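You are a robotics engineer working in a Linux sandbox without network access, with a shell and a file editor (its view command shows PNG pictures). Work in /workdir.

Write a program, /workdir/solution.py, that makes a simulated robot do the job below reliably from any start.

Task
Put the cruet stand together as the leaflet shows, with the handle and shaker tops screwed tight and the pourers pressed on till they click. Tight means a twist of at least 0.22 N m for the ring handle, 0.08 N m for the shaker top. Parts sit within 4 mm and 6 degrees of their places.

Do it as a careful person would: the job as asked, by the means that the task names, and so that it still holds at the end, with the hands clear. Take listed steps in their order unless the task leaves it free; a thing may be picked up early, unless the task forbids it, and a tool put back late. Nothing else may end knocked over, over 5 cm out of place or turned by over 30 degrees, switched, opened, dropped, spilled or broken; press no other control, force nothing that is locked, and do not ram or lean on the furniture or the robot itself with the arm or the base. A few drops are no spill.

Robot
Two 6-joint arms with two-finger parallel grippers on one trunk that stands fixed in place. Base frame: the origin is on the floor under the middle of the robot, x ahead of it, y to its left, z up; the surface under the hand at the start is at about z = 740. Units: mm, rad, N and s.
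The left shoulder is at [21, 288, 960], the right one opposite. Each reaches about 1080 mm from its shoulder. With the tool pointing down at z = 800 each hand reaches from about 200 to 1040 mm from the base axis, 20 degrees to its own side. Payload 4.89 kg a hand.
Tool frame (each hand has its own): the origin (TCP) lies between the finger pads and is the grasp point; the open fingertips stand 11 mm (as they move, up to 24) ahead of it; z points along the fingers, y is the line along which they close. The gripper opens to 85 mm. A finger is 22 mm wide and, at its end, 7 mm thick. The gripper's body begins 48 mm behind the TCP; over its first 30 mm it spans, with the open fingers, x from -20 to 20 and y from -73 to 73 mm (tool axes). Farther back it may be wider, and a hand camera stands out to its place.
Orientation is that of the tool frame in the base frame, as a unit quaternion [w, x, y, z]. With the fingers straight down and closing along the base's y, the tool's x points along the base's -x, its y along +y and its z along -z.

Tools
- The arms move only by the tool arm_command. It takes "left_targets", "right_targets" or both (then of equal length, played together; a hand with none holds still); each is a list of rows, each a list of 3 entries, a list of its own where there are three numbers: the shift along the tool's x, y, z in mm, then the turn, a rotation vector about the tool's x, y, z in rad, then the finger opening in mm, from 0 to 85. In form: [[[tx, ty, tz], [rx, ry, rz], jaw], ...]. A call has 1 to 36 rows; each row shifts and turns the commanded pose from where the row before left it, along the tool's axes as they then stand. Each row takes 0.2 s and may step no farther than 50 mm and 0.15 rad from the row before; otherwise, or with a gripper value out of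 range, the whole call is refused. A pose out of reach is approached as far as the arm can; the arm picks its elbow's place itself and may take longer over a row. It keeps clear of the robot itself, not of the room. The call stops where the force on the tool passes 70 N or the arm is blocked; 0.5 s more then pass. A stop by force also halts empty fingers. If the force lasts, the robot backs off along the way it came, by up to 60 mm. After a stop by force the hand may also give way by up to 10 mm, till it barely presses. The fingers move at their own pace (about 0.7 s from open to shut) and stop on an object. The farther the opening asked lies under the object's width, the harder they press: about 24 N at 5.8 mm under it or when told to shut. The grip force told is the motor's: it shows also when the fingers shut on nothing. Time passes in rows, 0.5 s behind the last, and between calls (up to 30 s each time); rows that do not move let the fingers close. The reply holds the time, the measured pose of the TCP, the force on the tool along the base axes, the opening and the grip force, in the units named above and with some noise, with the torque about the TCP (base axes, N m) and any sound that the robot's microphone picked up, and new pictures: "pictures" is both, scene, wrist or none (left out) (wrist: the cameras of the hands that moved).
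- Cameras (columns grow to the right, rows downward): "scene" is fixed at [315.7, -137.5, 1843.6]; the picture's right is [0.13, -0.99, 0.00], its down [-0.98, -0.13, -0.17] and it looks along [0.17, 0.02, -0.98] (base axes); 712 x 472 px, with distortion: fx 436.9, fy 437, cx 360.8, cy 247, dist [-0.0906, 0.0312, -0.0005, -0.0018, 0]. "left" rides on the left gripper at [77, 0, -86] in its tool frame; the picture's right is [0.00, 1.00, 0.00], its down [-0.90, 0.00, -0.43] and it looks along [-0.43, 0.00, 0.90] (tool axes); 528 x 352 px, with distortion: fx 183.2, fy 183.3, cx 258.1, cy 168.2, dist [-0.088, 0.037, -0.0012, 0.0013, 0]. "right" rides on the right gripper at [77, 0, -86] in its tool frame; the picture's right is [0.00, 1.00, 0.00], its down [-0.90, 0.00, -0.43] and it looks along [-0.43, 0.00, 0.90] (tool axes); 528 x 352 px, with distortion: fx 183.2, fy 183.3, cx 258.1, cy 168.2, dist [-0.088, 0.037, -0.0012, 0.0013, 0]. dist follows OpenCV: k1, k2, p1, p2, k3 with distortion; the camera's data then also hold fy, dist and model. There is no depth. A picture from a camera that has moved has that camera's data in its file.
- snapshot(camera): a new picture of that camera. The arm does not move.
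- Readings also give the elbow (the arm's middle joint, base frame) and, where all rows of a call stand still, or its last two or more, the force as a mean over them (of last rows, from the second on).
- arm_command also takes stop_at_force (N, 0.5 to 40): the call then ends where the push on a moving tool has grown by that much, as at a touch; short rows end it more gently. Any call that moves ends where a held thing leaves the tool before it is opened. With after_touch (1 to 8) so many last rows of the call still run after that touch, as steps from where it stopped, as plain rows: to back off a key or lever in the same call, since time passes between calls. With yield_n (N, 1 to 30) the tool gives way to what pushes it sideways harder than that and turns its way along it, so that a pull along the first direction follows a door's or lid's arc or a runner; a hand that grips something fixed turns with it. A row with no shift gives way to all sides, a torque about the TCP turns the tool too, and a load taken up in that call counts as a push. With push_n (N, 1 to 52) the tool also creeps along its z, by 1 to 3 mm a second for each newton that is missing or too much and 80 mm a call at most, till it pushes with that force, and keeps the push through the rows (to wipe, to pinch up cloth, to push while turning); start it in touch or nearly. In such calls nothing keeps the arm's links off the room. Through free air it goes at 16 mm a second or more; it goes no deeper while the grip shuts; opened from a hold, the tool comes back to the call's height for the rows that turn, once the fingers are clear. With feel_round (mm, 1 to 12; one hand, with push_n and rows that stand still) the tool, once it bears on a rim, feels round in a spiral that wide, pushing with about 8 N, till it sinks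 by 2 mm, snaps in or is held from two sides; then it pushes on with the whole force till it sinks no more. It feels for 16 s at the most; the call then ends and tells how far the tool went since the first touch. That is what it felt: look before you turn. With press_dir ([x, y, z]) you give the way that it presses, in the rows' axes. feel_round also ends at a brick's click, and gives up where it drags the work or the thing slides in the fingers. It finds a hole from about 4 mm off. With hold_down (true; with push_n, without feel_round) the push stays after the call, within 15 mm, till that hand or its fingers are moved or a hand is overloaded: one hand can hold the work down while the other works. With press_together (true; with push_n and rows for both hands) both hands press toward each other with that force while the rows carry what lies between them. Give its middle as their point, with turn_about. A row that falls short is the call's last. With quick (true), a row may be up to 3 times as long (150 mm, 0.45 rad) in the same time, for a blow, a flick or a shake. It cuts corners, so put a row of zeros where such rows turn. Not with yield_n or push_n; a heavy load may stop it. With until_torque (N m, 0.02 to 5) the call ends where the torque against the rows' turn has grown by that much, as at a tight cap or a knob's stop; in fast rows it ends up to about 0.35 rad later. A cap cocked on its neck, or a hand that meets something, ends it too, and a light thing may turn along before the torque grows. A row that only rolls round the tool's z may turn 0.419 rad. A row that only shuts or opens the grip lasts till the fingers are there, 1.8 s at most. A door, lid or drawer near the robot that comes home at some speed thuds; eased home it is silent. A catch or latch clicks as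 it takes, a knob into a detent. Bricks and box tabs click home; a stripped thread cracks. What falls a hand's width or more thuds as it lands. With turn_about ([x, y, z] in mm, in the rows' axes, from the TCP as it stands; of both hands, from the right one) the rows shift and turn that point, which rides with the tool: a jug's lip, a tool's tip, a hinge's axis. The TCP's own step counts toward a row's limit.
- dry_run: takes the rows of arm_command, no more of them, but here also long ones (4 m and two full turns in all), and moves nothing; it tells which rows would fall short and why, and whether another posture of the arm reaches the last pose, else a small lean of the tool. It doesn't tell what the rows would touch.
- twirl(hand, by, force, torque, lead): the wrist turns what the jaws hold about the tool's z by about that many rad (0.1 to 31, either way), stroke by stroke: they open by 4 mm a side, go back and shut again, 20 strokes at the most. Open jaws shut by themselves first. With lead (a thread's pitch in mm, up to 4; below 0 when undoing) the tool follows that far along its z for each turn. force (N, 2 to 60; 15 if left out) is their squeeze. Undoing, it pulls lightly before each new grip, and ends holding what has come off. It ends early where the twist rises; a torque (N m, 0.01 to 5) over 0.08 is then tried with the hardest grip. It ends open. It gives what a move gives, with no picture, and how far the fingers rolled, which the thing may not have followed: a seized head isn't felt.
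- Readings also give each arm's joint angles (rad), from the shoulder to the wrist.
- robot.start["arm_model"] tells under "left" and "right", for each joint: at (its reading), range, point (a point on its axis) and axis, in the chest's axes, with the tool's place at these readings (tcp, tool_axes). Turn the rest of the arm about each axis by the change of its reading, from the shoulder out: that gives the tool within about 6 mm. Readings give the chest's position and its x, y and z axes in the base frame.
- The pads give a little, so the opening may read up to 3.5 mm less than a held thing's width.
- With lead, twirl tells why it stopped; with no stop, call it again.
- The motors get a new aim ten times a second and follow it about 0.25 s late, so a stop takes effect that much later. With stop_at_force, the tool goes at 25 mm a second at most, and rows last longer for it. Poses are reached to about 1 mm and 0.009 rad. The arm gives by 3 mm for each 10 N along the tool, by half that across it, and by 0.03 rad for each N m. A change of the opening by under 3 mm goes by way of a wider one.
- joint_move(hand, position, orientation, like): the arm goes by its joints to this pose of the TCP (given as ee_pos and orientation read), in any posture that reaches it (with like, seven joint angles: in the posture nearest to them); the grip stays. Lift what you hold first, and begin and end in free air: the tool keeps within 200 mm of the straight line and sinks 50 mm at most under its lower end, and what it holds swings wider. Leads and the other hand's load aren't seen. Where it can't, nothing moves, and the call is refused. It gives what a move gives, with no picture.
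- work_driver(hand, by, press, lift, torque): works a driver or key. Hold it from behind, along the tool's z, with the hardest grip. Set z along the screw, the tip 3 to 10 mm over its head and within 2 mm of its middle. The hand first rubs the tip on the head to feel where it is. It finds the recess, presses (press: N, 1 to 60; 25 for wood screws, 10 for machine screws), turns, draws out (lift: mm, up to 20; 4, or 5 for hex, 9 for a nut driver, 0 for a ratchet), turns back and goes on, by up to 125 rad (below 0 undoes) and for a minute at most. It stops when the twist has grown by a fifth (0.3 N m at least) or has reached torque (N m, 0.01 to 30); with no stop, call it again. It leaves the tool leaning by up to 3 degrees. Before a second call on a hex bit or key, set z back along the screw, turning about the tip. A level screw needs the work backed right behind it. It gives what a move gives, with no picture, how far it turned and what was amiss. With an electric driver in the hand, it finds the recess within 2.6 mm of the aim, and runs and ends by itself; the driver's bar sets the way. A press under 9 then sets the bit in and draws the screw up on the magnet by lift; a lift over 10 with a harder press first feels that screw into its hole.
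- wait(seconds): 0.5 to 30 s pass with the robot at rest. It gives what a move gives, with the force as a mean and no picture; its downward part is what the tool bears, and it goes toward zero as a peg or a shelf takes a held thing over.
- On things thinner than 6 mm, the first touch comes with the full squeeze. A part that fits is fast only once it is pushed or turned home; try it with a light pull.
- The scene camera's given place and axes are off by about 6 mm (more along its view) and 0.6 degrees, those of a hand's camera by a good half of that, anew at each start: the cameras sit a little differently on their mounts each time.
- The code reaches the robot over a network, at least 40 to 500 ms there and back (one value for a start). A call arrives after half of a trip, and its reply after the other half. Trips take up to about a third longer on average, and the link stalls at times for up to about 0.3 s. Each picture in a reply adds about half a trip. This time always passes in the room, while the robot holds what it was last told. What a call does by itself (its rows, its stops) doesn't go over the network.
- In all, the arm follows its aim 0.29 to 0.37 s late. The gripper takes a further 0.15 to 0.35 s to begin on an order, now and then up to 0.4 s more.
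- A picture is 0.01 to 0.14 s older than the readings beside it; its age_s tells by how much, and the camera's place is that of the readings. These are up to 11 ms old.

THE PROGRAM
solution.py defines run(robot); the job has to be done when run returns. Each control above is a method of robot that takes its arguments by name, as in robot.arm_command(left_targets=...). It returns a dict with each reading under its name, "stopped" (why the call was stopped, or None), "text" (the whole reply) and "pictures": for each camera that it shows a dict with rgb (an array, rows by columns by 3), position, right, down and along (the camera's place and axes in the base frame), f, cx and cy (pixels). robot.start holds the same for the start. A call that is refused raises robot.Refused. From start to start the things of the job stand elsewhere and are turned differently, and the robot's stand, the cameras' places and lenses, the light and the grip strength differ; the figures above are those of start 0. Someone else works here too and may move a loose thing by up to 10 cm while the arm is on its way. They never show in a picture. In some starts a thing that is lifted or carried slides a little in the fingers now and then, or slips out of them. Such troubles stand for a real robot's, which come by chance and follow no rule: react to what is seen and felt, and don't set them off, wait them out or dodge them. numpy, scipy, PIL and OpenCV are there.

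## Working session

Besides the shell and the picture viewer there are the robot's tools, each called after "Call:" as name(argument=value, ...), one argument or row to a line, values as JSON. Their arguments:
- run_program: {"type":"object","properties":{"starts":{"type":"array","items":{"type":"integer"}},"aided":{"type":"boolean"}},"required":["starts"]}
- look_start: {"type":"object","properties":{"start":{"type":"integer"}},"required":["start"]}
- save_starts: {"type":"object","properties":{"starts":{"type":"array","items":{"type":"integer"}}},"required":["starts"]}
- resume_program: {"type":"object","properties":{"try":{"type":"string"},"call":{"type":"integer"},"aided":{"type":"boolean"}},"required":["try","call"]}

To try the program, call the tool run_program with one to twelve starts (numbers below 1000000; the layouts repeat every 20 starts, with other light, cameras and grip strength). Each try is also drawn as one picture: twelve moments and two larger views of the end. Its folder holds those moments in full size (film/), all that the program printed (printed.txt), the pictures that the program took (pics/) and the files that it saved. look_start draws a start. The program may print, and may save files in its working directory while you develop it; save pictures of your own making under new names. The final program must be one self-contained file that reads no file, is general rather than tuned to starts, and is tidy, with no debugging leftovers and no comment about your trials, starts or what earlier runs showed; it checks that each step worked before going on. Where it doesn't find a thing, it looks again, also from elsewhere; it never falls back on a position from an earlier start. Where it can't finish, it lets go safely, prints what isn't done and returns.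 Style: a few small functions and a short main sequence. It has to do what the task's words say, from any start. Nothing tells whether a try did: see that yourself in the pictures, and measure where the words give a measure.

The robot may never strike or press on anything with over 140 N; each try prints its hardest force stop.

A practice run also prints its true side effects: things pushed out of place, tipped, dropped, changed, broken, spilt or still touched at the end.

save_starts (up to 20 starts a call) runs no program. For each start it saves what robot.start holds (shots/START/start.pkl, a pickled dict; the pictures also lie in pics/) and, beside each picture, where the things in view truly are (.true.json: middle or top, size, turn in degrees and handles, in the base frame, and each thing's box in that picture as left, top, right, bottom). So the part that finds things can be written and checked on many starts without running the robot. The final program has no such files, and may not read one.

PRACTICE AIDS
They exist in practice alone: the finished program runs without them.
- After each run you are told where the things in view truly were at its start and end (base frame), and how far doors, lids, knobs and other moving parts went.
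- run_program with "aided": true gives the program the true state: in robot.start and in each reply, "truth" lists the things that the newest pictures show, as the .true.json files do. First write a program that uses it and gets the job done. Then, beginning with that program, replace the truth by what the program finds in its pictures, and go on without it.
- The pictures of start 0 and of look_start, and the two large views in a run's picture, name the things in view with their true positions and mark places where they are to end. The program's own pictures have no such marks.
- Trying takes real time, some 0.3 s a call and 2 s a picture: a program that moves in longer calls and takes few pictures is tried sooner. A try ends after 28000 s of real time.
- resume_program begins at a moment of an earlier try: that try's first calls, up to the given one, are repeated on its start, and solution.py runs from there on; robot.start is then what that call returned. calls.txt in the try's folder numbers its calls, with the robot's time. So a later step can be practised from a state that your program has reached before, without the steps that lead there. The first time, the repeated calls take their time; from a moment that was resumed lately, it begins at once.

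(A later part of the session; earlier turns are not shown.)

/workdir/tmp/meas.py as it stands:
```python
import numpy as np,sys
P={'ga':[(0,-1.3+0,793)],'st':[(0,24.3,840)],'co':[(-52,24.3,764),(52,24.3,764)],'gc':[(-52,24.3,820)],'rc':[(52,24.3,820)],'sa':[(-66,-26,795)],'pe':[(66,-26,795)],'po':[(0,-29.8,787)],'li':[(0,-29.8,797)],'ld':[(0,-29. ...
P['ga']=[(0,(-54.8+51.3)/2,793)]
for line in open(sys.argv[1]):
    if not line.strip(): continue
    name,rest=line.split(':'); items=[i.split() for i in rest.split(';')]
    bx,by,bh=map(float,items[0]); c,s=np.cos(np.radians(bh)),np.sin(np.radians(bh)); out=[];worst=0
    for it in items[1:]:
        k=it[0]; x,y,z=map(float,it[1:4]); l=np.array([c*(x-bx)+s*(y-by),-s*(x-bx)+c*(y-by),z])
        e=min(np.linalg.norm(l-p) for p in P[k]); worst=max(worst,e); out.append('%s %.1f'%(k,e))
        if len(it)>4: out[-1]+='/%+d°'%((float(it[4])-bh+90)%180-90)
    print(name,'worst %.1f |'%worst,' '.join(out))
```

Call:
run_program(
  starts=[703,715,719,706,702,711,708],
)

```text
start 703: the program ran to its end; ended at 1603 s after 638 calls; force stops 0; side effects: none; picture: runs/049_start703/film.png
truly, at the start (base frame, mm): marble cruet base middle [426.0, 184.0, 816.0], turned 165.0 degrees; ring gallery middle [562.0, 600.0, 752.0], turned -52.0 degrees; wooden stem middle [694.0, 390.0, 791.0], turned -88.0 degrees; cork coaster middle [577.0, 347.0, 752.0], turned -109.0 degrees; green oil cruet middle [687.0, 211.0, 791.0], turned -66.0 degrees; cork coaster middle [440.0, 388.0, 750.0], turned 82.0 degrees; red vinegar cruet middle [642.0, -162.0, 800.0], turned -90.0 degrees; white salt shaker middle [546.0, -162.0, 784.0], turned 101.0 degrees; black pepper shaker middle [589.0, -248.0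, 775.0], turned -90.0 degrees; yellow mustard pot middle [739.0, -38.0, 776.0], turned -97.0 degrees; blue pot liner middle [672.0, 291.0, 772.0], turned -151.0 degrees; yellow pot lid middle [663.0, -65.0, 763.0], turned 58.0 degrees; ring handle middle [740.0, 285.0, 768.0], turned 155.0 degrees; green pourer middle [888.0, -41.0, 760.0], turned 11.0 degrees; red pourer middle [672.0, 85.0, 760.0], turned -116.0 degrees; shaker top middle [403.0, -58.0, 747.0], turned -137.0 degrees
truly, at the end (base frame, mm): marble cruet base middle [426.0, 183.0, 816.0], turned 165.0 degrees; ring gallery middle [426.0, 185.0, 793.0], turned 165.0 degrees; wooden stem middle [420.0, 160.0, 840.0], turned -104.0 degrees; cork coaster middle [470.0, 147.0, 764.0], turned 58.0 degrees; green oil cruet middle [469.0, 146.0, 820.0], turned -142.0 degrees; cork coaster middle [369.0, 174.0, 764.0], turned 66.0 degrees; red vinegar cruet middle [368.0, 174.0, 820.0], turned -75.0 degrees; white salt shaker middle [497.0, 192.0, 795.0], turned -145.0 degrees; black pepper shaker middle [370.0, 225.0, 795.0], turned -30.0 degrees; yellow mustard pot middle [434.0, 212.0, 787.0], turned -142.0 degrees; yellow pot lid middle [434.0, 212.0, 835.0], turned 148.0 degrees; ring handle middle [419.0, 160.0, 911.0], turned 165.0 degrees; green pourer middle [469.0, 146.0, 881.0], turned 101.0 degrees; red pourer middle [368.0, 174.0, 881.0], turned -41.0 degrees; shaker top middle [497.0, 192.0, 830.0], turned 106.0 degrees; shaker top middle [370.0, 225.0, 830.0], turned 80.0 degrees
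Standing the left coaster on a free spot.
The left coaster is in place.
Standing the right coaster on a free spot.
The right coaster is in place.
The gallery is in place.
The stem is in place.
The ring handle is in place.
The pot is in place.
The liner is in place.
The lid is in place.
The salt shaker is in place.
The pepper shaker is in place.
The salt top is in place.
The pepper top is in place.
The green cruet is in place.
The red cruet is in place.
The green pourer is in place.
The red pourer is in place.

start 715: the program ran to its end; ended at 1617 s after 661 calls; force stops 0; side effects: none; picture: runs/049_start715/film.png
truly, at the start (base frame, mm): marble cruet base middle [447.0, 101.0, 816.0], turned -99.0 degrees; ring gallery middle [553.0, 425.0, 754.0], turned 36.0 degrees; wooden stem middle [706.0, 286.0, 791.0], turned -85.0 degrees; cork coaster middle [616.0, 250.0, 753.0], turned -156.0 degrees; green oil cruet middle [664.0, -207.0, 800.0], turned 73.0 degrees; cork coaster middle [447.0, 272.0, 750.0], turned 94.0 degrees; red vinegar cruet middle [400.0, -111.0, 791.0], turned -162.0 degrees; white salt shaker middle [832.0, -227.0, 775.0], turned 86.0 degrees; black pepper shaker middle [609.0, 131.0, 775.0], turned 75.0 degrees; yellow mustard pot middle [730.0, 49.0, 767.0], turned 46.0 degrees; blue pot liner middle [663.0, 37.0, 772.0], turned 80.0 degrees; yellow pot lid middle [600.0, 12.0, 754.0], turned 179.0 degrees; ring handle middle [684.0, 140.0, 768.0], turned 14.0 degrees; green pourer middle [653.0, -324.0, 760.0], turned -60.0 degrees; red pourer middle [572.0, 73.0, 760.0], turned 84.0 degrees; shaker top middle [733.0, -137.0, 756.0], turned 79.0 degrees
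truly, at the end (base frame, mm): marble cruet base middle [448.0, 101.0, 816.0], turned -99.0 degrees; ring gallery middle [447.0, 101.0, 793.0], turned -100.0 degrees; wooden stem middle [473.0, 96.0, 840.0], turned -110.0 degrees; cork coaster middle [480.0, 148.0, 764.0], turned 152.0 degrees; green oil cruet middle [481.0, 148.0, 820.0], turned -83.0 degrees; cork coaster middle [463.0, 46.0, 764.0], turned 25.0 degrees; red vinegar cruet middle [464.0, 46.0, 820.0], turned -141.0 degrees; white salt shaker middle [435.0, 170.0, 795.0], turned -177.0 degrees; black pepper shaker middle [411.0, 42.0, 795.0], turned 9.0 degrees; yellow mustard pot middle [418.0, 107.0, 787.0], turned 51.0 degrees; blue pot liner middle [419.0, 106.0, 797.0], turned 86.0 degrees; yellow pot lid middle [418.0, 106.0, 835.0], turned 50.0 degrees; ring handle middle [473.0, 97.0, 911.0], turned -100.0 degrees; green pourer middle [481.0, 148.0, 881.0], turned 20.0 degrees; red pourer middle [464.0, 46.0, 881.0], turned 119.0 degrees; shaker top middle [435.0, 170.0, 830.0], turned -52.0 degrees
The left coaster is in place.
Standing the right coaster on a free spot.
The right coaster is in place.
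The gallery is in place.
The stem is in place.
The ring handle is in place.
The pot is in place.
The liner is in place.
The lid is in place.
The salt shaker is in place.
The pepper shaker is in place.
The salt top is in place.
The pepper top is in place.
The green cruet is in place.
The red cruet is in place.
The green pourer is in place.
The red pourer is in place.

start 719: the program ran to its end; ended at 1485 s after 580 calls; force stops 0; side effects: none; picture: runs/049_start719/film.png
truly, at the start (base frame, mm): marble cruet base middle [649.0, 147.0, 816.0], turned -30.0 degrees; ring gallery middle [680.0, 529.0, 754.0], turned 133.0 degrees; wooden stem middle [732.0, 349.0, 791.0], turned -88.0 degrees; cork coaster middle [430.0, 241.0, 744.0], turned -47.0 degrees; green oil cruet middle [363.0, -102.0, 791.0], turned -174.0 degrees; cork coaster middle [551.0, 368.0, 753.0], turned -3.0 degrees; red vinegar cruet middle [525.0, -189.0, 800.0], turned 15.0 degrees; white salt shaker middle [628.0, -282.0, 775.0], turned 83.0 degrees; black pepper shaker middle [713.0, -282.0, 775.0], turned -55.0 degrees; yellow mustard pot middle [814.0, -231.0, 767.0], turned -135.0 degrees; blue pot liner middle [657.0, -49.0, 781.0], turned 16.0 degrees; yellow pot lid middle [483.0, -127.0, 763.0], turned 180.0 degrees; ring handle middle [348.0, 227.0, 768.0], turned 168.0 degrees; green pourer middle [847.0, -103.0, 760.0], turned 172.0 degrees; red pourer middle [417.0, 136.0, 760.0], turned 101.0 degrees; shaker top middle [437.0, -229.0, 747.0], turned -76.0 degrees
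truly, at the end (base frame, mm): marble cruet base middle [649.0, 147.0, 816.0], turned -29.0 degrees; ring gallery middle [648.0, 146.0, 793.0], turned -30.0 degrees; wooden stem middle [660.0, 169.0, 840.0], turned -105.0 degrees; cork coaster middle [707.0, 143.0, 764.0], turned -46.0 degrees; green oil cruet middle [616.0, 194.0, 820.0], turned -39.0 degrees; cork coaster middle [615.0, 194.0, 764.0], turned -3.0 degrees; red vinegar cruet middle [706.0, 143.0, 820.0], turned -149.0 degrees; white salt shaker middle [579.0, 158.0, 795.0], turned 65.0 degrees; black pepper shaker middle [693.0, 92.0, 795.0], turned 29.0 degrees; yellow mustard pot middle [634.0, 122.0, 787.0], turned -120.0 degrees; blue pot liner middle [634.0, 122.0, 797.0], turned 46.0 degrees; yellow pot lid middle [634.0, 121.0, 835.0], turned -135.0 degrees; ring handle middle [661.0, 169.0, 911.0], turned 149.0 degrees; green pourer middle [616.0, 194.0, 881.0], turned 127.0 degrees; red pourer middle [706.0, 143.0, 881.0], turned 105.0 degrees; shaker top middle [579.0, 158.0, 830.0], turned -157.0 degrees
The left coaster is in place.
The right coaster is in place.
The gallery is in place.
The stem is in place.
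The ring handle is in place.
The pot is in place.
The liner is in place.
The lid is in place.
The salt shaker is in place.
The pepper shaker is in place.
The salt top is in place.
The pepper top is in place.
The green cruet is in place.
The red cruet is in place.
The green pourer is in place.
The red pourer is in place.

start 706: the program ran to its end; ended at 1754 s after 651 calls; force stops 0; side effects: none; picture: runs/049_start706/film.png
truly, at the start (base frame, mm): marble cruet base middle [738.0, 90.0, 816.0], turned -178.0 degrees; ring gallery middle [751.0, 386.0, 754.0], turned -88.0 degrees; wooden stem middle [824.0, 211.0, 791.0], turned -93.0 degrees; cork coaster middle [550.0, 24.0, 744.0], turned 177.0 degrees; green oil cruet middle [963.0, -218.0, 791.0], turned 146.0 degrees; cork coaster middle [557.0, 125.0, 744.0], turned 163.0 degrees; red vinegar cruet middle [453.0, -213.0, 791.0], turned -165.0 degrees; white salt shaker middle [727.0, -137.0, 784.0], turned 54.0 degrees; black pepper shaker middle [667.0, -277.0, 784.0], turned -102.0 degrees; yellow mustard pot middle [801.0, -162.0, 776.0], turned -23.0 degrees; blue pot liner middle [459.0, -47.0, 772.0], turned -76.0 degrees; yellow pot lid middle [681.0, -31.0, 754.0], turned 106.0 degrees; ring handle middle [462.0, 148.0, 768.0], turned 121.0 degrees; green pourer middle [742.0, -34.0, 760.0], turned -113.0 degrees; red pourer middle [642.0, -172.0, 769.0], turned 77.0 degrees; shaker top middle [476.0, -303.0, 747.0], turned -149.0 degrees
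truly, at the end (base frame, mm): marble cruet base middle [738.0, 90.0, 816.0], turned -178.0 degrees; ring gallery middle [739.0, 92.0, 793.0], turned -178.0 degrees; wooden stem middle [740.0, 65.0, 840.0], turned -105.0 degrees; cork coaster middle [688.0, 63.0, 764.0], turned 164.0 degrees; green oil cruet middle [792.0, 67.0, 820.0], turned 148.0 degrees; cork coaster middle [791.0, 68.0, 764.0], turned 150.0 degrees; red vinegar cruet middle [688.0, 64.0, 820.0], turned -147.0 degrees; white salt shaker middle [804.0, 120.0, 795.0], turned 134.0 degrees; black pepper shaker middle [671.0, 114.0, 795.0], turned -59.0 degrees; yellow mustard pot middle [737.0, 121.0, 787.0], turned -36.0 degrees; yellow pot lid middle [738.0, 120.0, 835.0], turned 108.0 degrees; ring handle middle [739.0, 66.0, 911.0], turned -179.0 degrees; green pourer middle [792.0, 67.0, 881.0], turned -97.0 degrees; red pourer middle [688.0, 64.0, 881.0], turned 79.0 degrees; shaker top middle [671.0, 114.0, 830.0], turned 116.0 degrees; shaker top middle [804.0, 120.0, 830.0], turned 58.0 degrees
The left coaster is in place.
The right coaster is in place.
The gallery is in place.
The stem is in place.
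The ring handle is in place.
The pot is in place.
The liner is in place.
The lid is in place.
The salt shaker is in place.
The pepper shaker is in place.
The salt top is in place.
The pepper top is in place.
Trouble: there is no free way for the right hand.
The green cruet is in place.
The red cruet is in place.
The green pourer is in place.
The red pourer is in place.

start 702: the program ran to its end; ended at 1788 s after 713 calls; force stops 0; side effects: none; picture: runs/049_start702/film.png
truly, at the start (base frame, mm): marble cruet base middle [586.0, 50.0, 816.0], turned -90.0 degrees; ring gallery middle [576.0, 423.0, 753.0], turned -141.0 degrees; wooden stem middle [722.0, 214.0, 791.0], turned -91.0 degrees; cork coaster middle [420.0, 54.0, 744.0], turned 128.0 degrees; green oil cruet middle [539.0, -303.0, 800.0], turned 3.0 degrees; cork coaster middle [636.0, 228.0, 753.0], turned -102.0 degrees; red vinegar cruet middle [644.0, -234.0, 800.0], turned -180.0 degrees; white salt shaker middle [723.0, -65.0, 778.0], turned 156.0 degrees; black pepper shaker middle [387.0, -127.0, 775.0], turned -85.0 degrees; yellow mustard pot middle [374.0, -37.0, 767.0], turned -155.0 degrees; blue pot liner middle [712.0, -23.0, 772.0], turned -175.0 degrees; yellow pot lid middle [737.0, 69.0, 754.0], turned -29.0 degrees; ring handle middle [403.0, 214.0, 768.0], turned 36.0 degrees; green pourer middle [428.0, -266.0, 760.0], turned -133.0 degrees; red pourer middle [561.0, -162.0, 769.0], turned 95.0 degrees; shaker top middle [888.0, -279.0, 747.0], turned -34.0 degrees
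truly, at the end (base frame, mm): marble cruet base middle [586.0, 50.0, 816.0], turned -90.0 degrees; ring gallery middle [584.0, 49.0, 793.0], turned -90.0 degrees; wooden stem middle [611.0, 50.0, 840.0], turned -106.0 degrees; cork coaster middle [611.0, -2.0, 764.0], turned 129.0 degrees; green oil cruet middle [611.0, 101.0, 820.0], turned -42.0 degrees; cork coaster middle [610.0, 103.0, 764.0], turned -140.0 degrees; red vinegar cruet middle [610.0, -1.0, 820.0], turned 136.0 degrees; white salt shaker middle [560.0, 116.0, 795.0], turned 153.0 degrees; black pepper shaker middle [560.0, -16.0, 795.0], turned -66.0 degrees; yellow mustard pot middle [557.0, 50.0, 787.0], turned -110.0 degrees; blue pot liner middle [557.0, 49.0, 797.0], turned 149.0 degrees; yellow pot lid middle [557.0, 48.0, 835.0], turned -28.0 degrees; ring handle middle [611.0, 50.0, 911.0], turned -87.0 degrees; green pourer middle [611.0, 101.0, 881.0], turned -43.0 degrees; red pourer middle [610.0, -1.0, 881.0], turned 170.0 degrees; shaker top middle [560.0, 116.0, 830.0], turned -163.0 degrees
The left coaster is in place.
The right coaster is in place.
The gallery is not where it was seen; looking for it.
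Trouble: the left hand was stopped: stopped in row 18 (left hand): the held thing left the tool; the commanded pose is now the measured one.
The gallery is in place.
The stem is in place.
The ring handle is in place.
The pot is in place.
Standing the salt shaker on a free spot.
The liner is in place.
The lid is in place.
The salt shaker is in place.
The pepper shaker is in place.
Trouble: the salt top does not get tight.
The salt top is in place.
The pepper top is in place.
Trouble: the right hand was stopped: stopped in row 7 (right hand): the held thing left the tool; the commanded pose is now the measured one.
The green cruet is in place.
The red cruet is in place.
The green pourer is in place.
The red pourer is in place.

start 711: the program ran to its end; ended at 1942 s after 678 calls; force stops 0; side effects: none; picture: runs/049_start711/film.png
truly, at the start (base frame, mm): marble cruet base middle [596.0, 143.0, 816.0], turned -93.0 degrees; ring gallery middle [560.0, 515.0, 754.0], turned 25.0 degrees; wooden stem middle [729.0, 324.0, 791.0], turned -88.0 degrees; cork coaster middle [585.0, 304.0, 753.0], turned -103.0 degrees; green oil cruet middle [811.0, -217.0, 791.0], turned 59.0 degrees; cork coaster middle [733.0, 214.0, 744.0], turned -39.0 degrees; red vinegar cruet middle [440.0, -264.0, 791.0], turned -41.0 degrees; white salt shaker middle [710.0, -105.0, 784.0], turned 75.0 degrees; black pepper shaker middle [419.0, -128.0, 775.0], turned 123.0 degrees; yellow mustard pot middle [642.0, -5.0, 776.0], turned -166.0 degrees; blue pot liner middle [624.0, -75.0, 781.0], turned -138.0 degrees; yellow pot lid middle [673.0, -266.0, 754.0], turned -85.0 degrees; ring handle middle [434.0, 239.0, 768.0], turned 37.0 degrees; green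 pourer middle [401.0, -22.0, 760.0], turned 142.0 degrees; red pourer middle [509.0, -29.0, 769.0], turned -96.0 degrees; shaker top middle [705.0, -182.0, 756.0], turned -28.0 degrees
truly, at the end (base frame, mm): marble cruet base middle [596.0, 142.0, 816.0], turned -93.0 degrees; ring gallery middle [594.0, 143.0, 793.0], turned -94.0 degrees; wooden stem middle [620.0, 140.0, 840.0], turned -107.0 degrees; cork coaster middle [623.0, 193.0, 764.0], turned -106.0 degrees; green oil cruet middle [623.0, 193.0, 820.0], turned 56.0 degrees; cork coaster middle [618.0, 89.0, 764.0], turned -103.0 degrees; red vinegar cruet middle [618.0, 89.0, 820.0], turned 46.0 degrees; white salt shaker middle [574.0, 209.0, 795.0], turned 145.0 degrees; black pepper shaker middle [567.0, 79.0, 795.0], turned -12.0 degrees; yellow mustard pot middle [567.0, 144.0, 787.0], turned -142.0 degrees; blue pot liner middle [567.0, 144.0, 797.0], turned -61.0 degrees; yellow pot lid middle [566.0, 144.0, 835.0], turned -59.0 degrees; ring handle middle [620.0, 141.0, 911.0], turned -92.0 degrees; green pourer middle [623.0, 193.0, 881.0], turned 94.0 degrees; red pourer middle [618.0, 89.0, 881.0], turned -158.0 degrees; shaker top middle [567.0, 79.0, 830.0], turned -92.0 degrees
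The left coaster is in place.
The right coaster is in place.
The gallery has slid in the fingers.
The gallery is in place.
The stem is in place.
The ring handle is in place.
Trouble: the left hand was stopped: stopped in row 1 (left hand): the held thing left the tool; the commanded pose is now the measured one.
The pot is in place.
The liner is not where it was seen; looking for it.
The liner is in place.
The lid is in place.
The salt shaker is in place.
Trouble: the right hand was stopped: stopped in row 8 (right hand): the held thing left the tool; the commanded pose is now the measured one.
Standing the pepper shaker on a free spot.
The pepper shaker is in place.
The salt top is in place.
The pepper top is in place.
The green cruet is in place.
The red cruet is in place.
The green pourer is in place.
The red pourer is in place.

start 708: the program ran to its end; ended at 1690 s after 652 calls; force stops 0; side effects: none; picture: runs/049_start708/film.png
truly, at the start (base frame, mm): marble cruet base middle [638.0, 9.0, 816.0], turned -90.0 degrees; ring gallery middle [652.0, 365.0, 754.0], turned -76.0 degrees; wooden stem middle [772.0, 194.0, 791.0], turned -84.0 degrees; cork coaster middle [468.0, 24.0, 744.0], turned 70.0 degrees; green oil cruet middle [600.0, -256.0, 800.0], turned 156.0 degrees; cork coaster middle [629.0, 211.0, 753.0], turned -178.0 degrees; red vinegar cruet middle [802.0, -346.0, 800.0], turned -123.0 degrees; white salt shaker middle [461.0, -98.0, 775.0], turned 27.0 degrees; black pepper shaker middle [726.0, -182.0, 784.0], turned -137.0 degrees; yellow mustard pot middle [753.0, -13.0, 767.0], turned 103.0 degrees; blue pot liner middle [701.0, -315.0, 781.0], turned -94.0 degrees; yellow pot lid middle [398.0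, -291.0, 754.0], turned -9.0 degrees; ring handle middle [799.0, -110.0, 768.0], turned 168.0 degrees; green pourer middle [541.0, 24.0, 760.0], turned 62.0 degrees; red pourer middle [792.0, -424.0, 760.0], turned 86.0 degrees; shaker top middle [515.0, -353.0, 752.0], turned 175.0 degrees
truly, at the end (base frame, mm): marble cruet base middle [638.0, 9.0, 816.0], turned -90.0 degrees; ring gallery middle [636.0, 9.0, 793.0], turned -91.0 degrees; wooden stem middle [662.0, 8.0, 840.0], turned -99.0 degrees; cork coaster middle [662.0, -44.0, 764.0], turned 40.0 degrees; green oil cruet middle [663.0, 62.0, 820.0], turned 9.0 degrees; cork coaster middle [662.0, 61.0, 764.0], turned 137.0 degrees; red vinegar cruet middle [662.0, -44.0, 820.0], turned -123.0 degrees; white salt shaker middle [613.0, 75.0, 795.0], turned 72.0 degrees; black pepper shaker middle [610.0, -57.0, 795.0], turned -41.0 degrees; yellow mustard pot middle [608.0, 11.0, 787.0], turned 116.0 degrees; blue pot liner middle [608.0, 11.0, 797.0], turned -65.0 degrees; yellow pot lid middle [609.0, 10.0, 835.0], turned 96.0 degrees; ring handle middle [663.0, 9.0, 911.0], turned -89.0 degrees; green pourer middle [663.0, 62.0, 881.0], turned -13.0 degrees; red pourer middle [662.0, -44.0, 881.0], turned -170.0 degrees; shaker top middle [610.0, -57.0, 830.0], turned 105.0 degrees
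The left coaster is in place.
The right coaster is in place.
The gallery is in place.
The stem is in place.
The ring handle is in place.
The pot is in place.
The liner is in place.
The lid is in place.
The salt shaker is in place.
The pepper shaker is in place.
The salt top is not where it was seen; looking for it.
The salt top is in place.
Standing the pepper top on a free spot.
The pepper top is in place.
The green cruet is in place.
The red cruet is in place.
The green pourer is in place.
The red pourer is in place.
```

```bash
cd /workdir; cmp solution.py runs/049_start708/solution.py && echo "same as last run"; cat > tmp/end049.txt <<'E'
629: 504 -5 -86; ga 502 -6 793 -86; st 528 -3 840; co 524 48 764; gc 525 47 820; co 532 -56 764; rc 532 -56 820; sa 475 58 795; pe 483 -73 795; po 473 -8 787; li 473 -8 797; ld 474 -8 835; ha 529 -3 911 -89; gp 525 47 881; rp 532 -56 881; to 475 58 830
627: 568 90 -88; ga 567 91 793 -88; st 593 92 840; co 595 39 764; gc 592 143 820; co 591 143 764; rc 595 39 820; sa 540 155 795; pe 545 25 795; po 538 88 787; li 538 88 797; ld 538 89 835; ha 593 91 911 91; gp 592 143 881; rp 595 39 881; to 540 155 830
630: 736 150 -90; ga 734 150 793 -89; st 761 151 840; co 760 98 764; gc 761 202 820; co 760 202 764; rc 760 98 820; sa 710 216 795; pe 711 85 795; po 707 149 787; li 706 149 797; ld 706 150 835; ha 761 150 911 89; gp 761 202 881; rp 760 98 881; to 710 216 830
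703: 426 183 165; ga 426 185 793 165; st 420 160 840; co 470 147 764; gc 469 146 820; co 369 174 764; rc 368 174 820; sa 497 192 795; pe 370 225 795; po 434 212 787; ld 434 212 835; ha 419 160 911 165; gp 469 146 881; rp 368 174 881; to 497 192 830; to 370 225 830
715: 448 101 -99; ga 447 101 793 -100; st 473 96 840; co 480 148 764; gc 481 148 820; co 463 46 764; rc 464 46 820; sa 435 170 795; pe 411 42 795; po 418 107 787; li 419 106 797; ld 418 106 835; ha 473 97 911 -100; gp 481 148 881; rp 464 46 881; to 435 170 830
719: 649 147 -29; ga 648 146 793 -30; st 660 169 840; co 707 143 764; gc 616 194 820; co 615 194 764; rc 706 143 820; sa 579 158 795; pe 693 92 795; po 634 122 787; li 634 122 797; ld 634 121 835; ha 661 169 911 149; gp 616 194 881; rp 706 143 881; to 579 158 830
706: 738 90 -178; ga 739 92 793 -178; st 740 65 840; co 688 63 764; gc 792 67 820; co 791 68 764; rc 688 64 820; sa 804 120 795; pe 671 114 795; po 737 121 787; ld 738 120 835; ha 739 66 911 -179; gp 792 67 881; rp 688 64 881; to 671 114 830; to 804 120 830
702: 586 50 -90; ga 584 49 793 -90; st 611 50 840; co 611 -2 764; gc 611 101 820; co 610 103 764; rc 610 -1 820; sa 560 116 795; pe 560 -16 795; po 557 50 787; li 557 49 797; ld 557 48 835; ha 611 50 911 -87; gp 611 101 881; rp 610 -1 881; to 560 116 830
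711: 596 142 -93; ga 594 143 793 -94; st 620 140 840; co 623 193 764; gc 623 193 820; co 618 89 764; rc 618 89 820; sa 574 209 795; pe 567 79 795; po 567 144 787; li 567 144 797; ld 566 144 835; ha 620 141 911 -92; gp 623 193 881; rp 618 89 881; to 567 79 830
708: 638 9 -90; ga 636 9 793 -91; st 662 8 840; co 662 -44 764; gc 663 62 820; co 662 61 764; rc 662 -44 820; sa 613 75 795; pe 610 -57 795; po 608 11 787; li 608 11 797; ld 609 10 835; ha 663 9 911 -89; gp 663 62 881; rp 662 -44 881; to 610 -57 830
E
python3 tmp/meas.py tmp/end049.txt
```

```text
same as last run
629 worst 1.9 | ga 0.9/+0° st 0.4 co 0.8 gc 1.6 co 0.8 rc 0.8 sa 1.9 pe 0.5 po 1.6 li 1.6 ld 1.0 ha 0.8/-3° gp 1.6 rp 0.8 to 1.9
627 worst 2.0 | ga 1.3/+0° st 1.4 co 0.9 gc 1.5 co 0.6 rc 0.9 sa 0.3 pe 2.0 po 1.0 li 1.0 ld 0.2 ha 0.7/-1° gp 1.5 rp 0.9 to 0.3
630 worst 1.4 | ga 0.2/+1° st 1.2 co 0.3 gc 0.7 co 0.3 rc 0.3 sa 0.0 pe 1.4 po 1.3 li 1.0 ld 0.2 ha 0.7/-1° gp 0.7 rp 0.3 to 0.0
703 worst 1.8 | ga 0.5/+0° st 0.6 co 0.9 gc 0.9 co 1.1 rc 1.8 sa 1.1 pe 1.0 po 0.4 ld 0.4 ha 0.9/+0° gp 0.9 rp 1.8 to 1.1 to 1.0
715 worst 2.4 | ga 0.8/-1° st 1.6 co 0.6 gc 1.0 co 0.9 rc 0.2 sa 2.4 pe 2.3 po 1.5 li 0.5 ld 0.7 ha 1.0/-1° gp 1.0 rp 0.2 to 2.4
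719 worst 1.8 | ga 0.6/-1° st 1.1 co 0.7 gc 0.9 co 0.6 rc 0.3 sa 1.8 pe 1.2 po 1.2 li 1.2 ld 0.6 ha 0.8/-2° gp 0.9 rp 0.3 to 1.8
706 worst 2.0 | ga 1.1/+0° st 1.4 co 1.4 gc 1.3 co 0.5 rc 1.1 sa 2.0 pe 0.3 po 1.2 ld 1.1 ha 0.3/-1° gp 1.3 rp 1.1 to 0.3 to 2.0
702 worst 2.2 | ga 1.0/+0° st 0.7 co 0.7 gc 1.2 co 1.0 rc 1.0 sa 0.0 pe 0.0 po 0.8 li 1.3 ld 2.2 ha 0.7/+3° gp 1.2 rp 1.0 to 0.0
711 worst 1.6 | ga 0.9/-1° st 0.8 co 0.3 gc 0.3 co 0.5 rc 0.5 sa 0.6 pe 1.6 po 0.9 li 0.9 ld 0.5 ha 0.4/+1° gp 0.3 rp 0.5 to 1.6
708 worst 2.0 | ga 0.2/-1° st 1.0 co 1.0 gc 1.2 co 0.3 rc 1.0 sa 1.0 pe 2.0 po 2.0 li 2.0 ld 1.3 ha 0.7/+1° gp 1.2 rp 1.0 to 2.0
```

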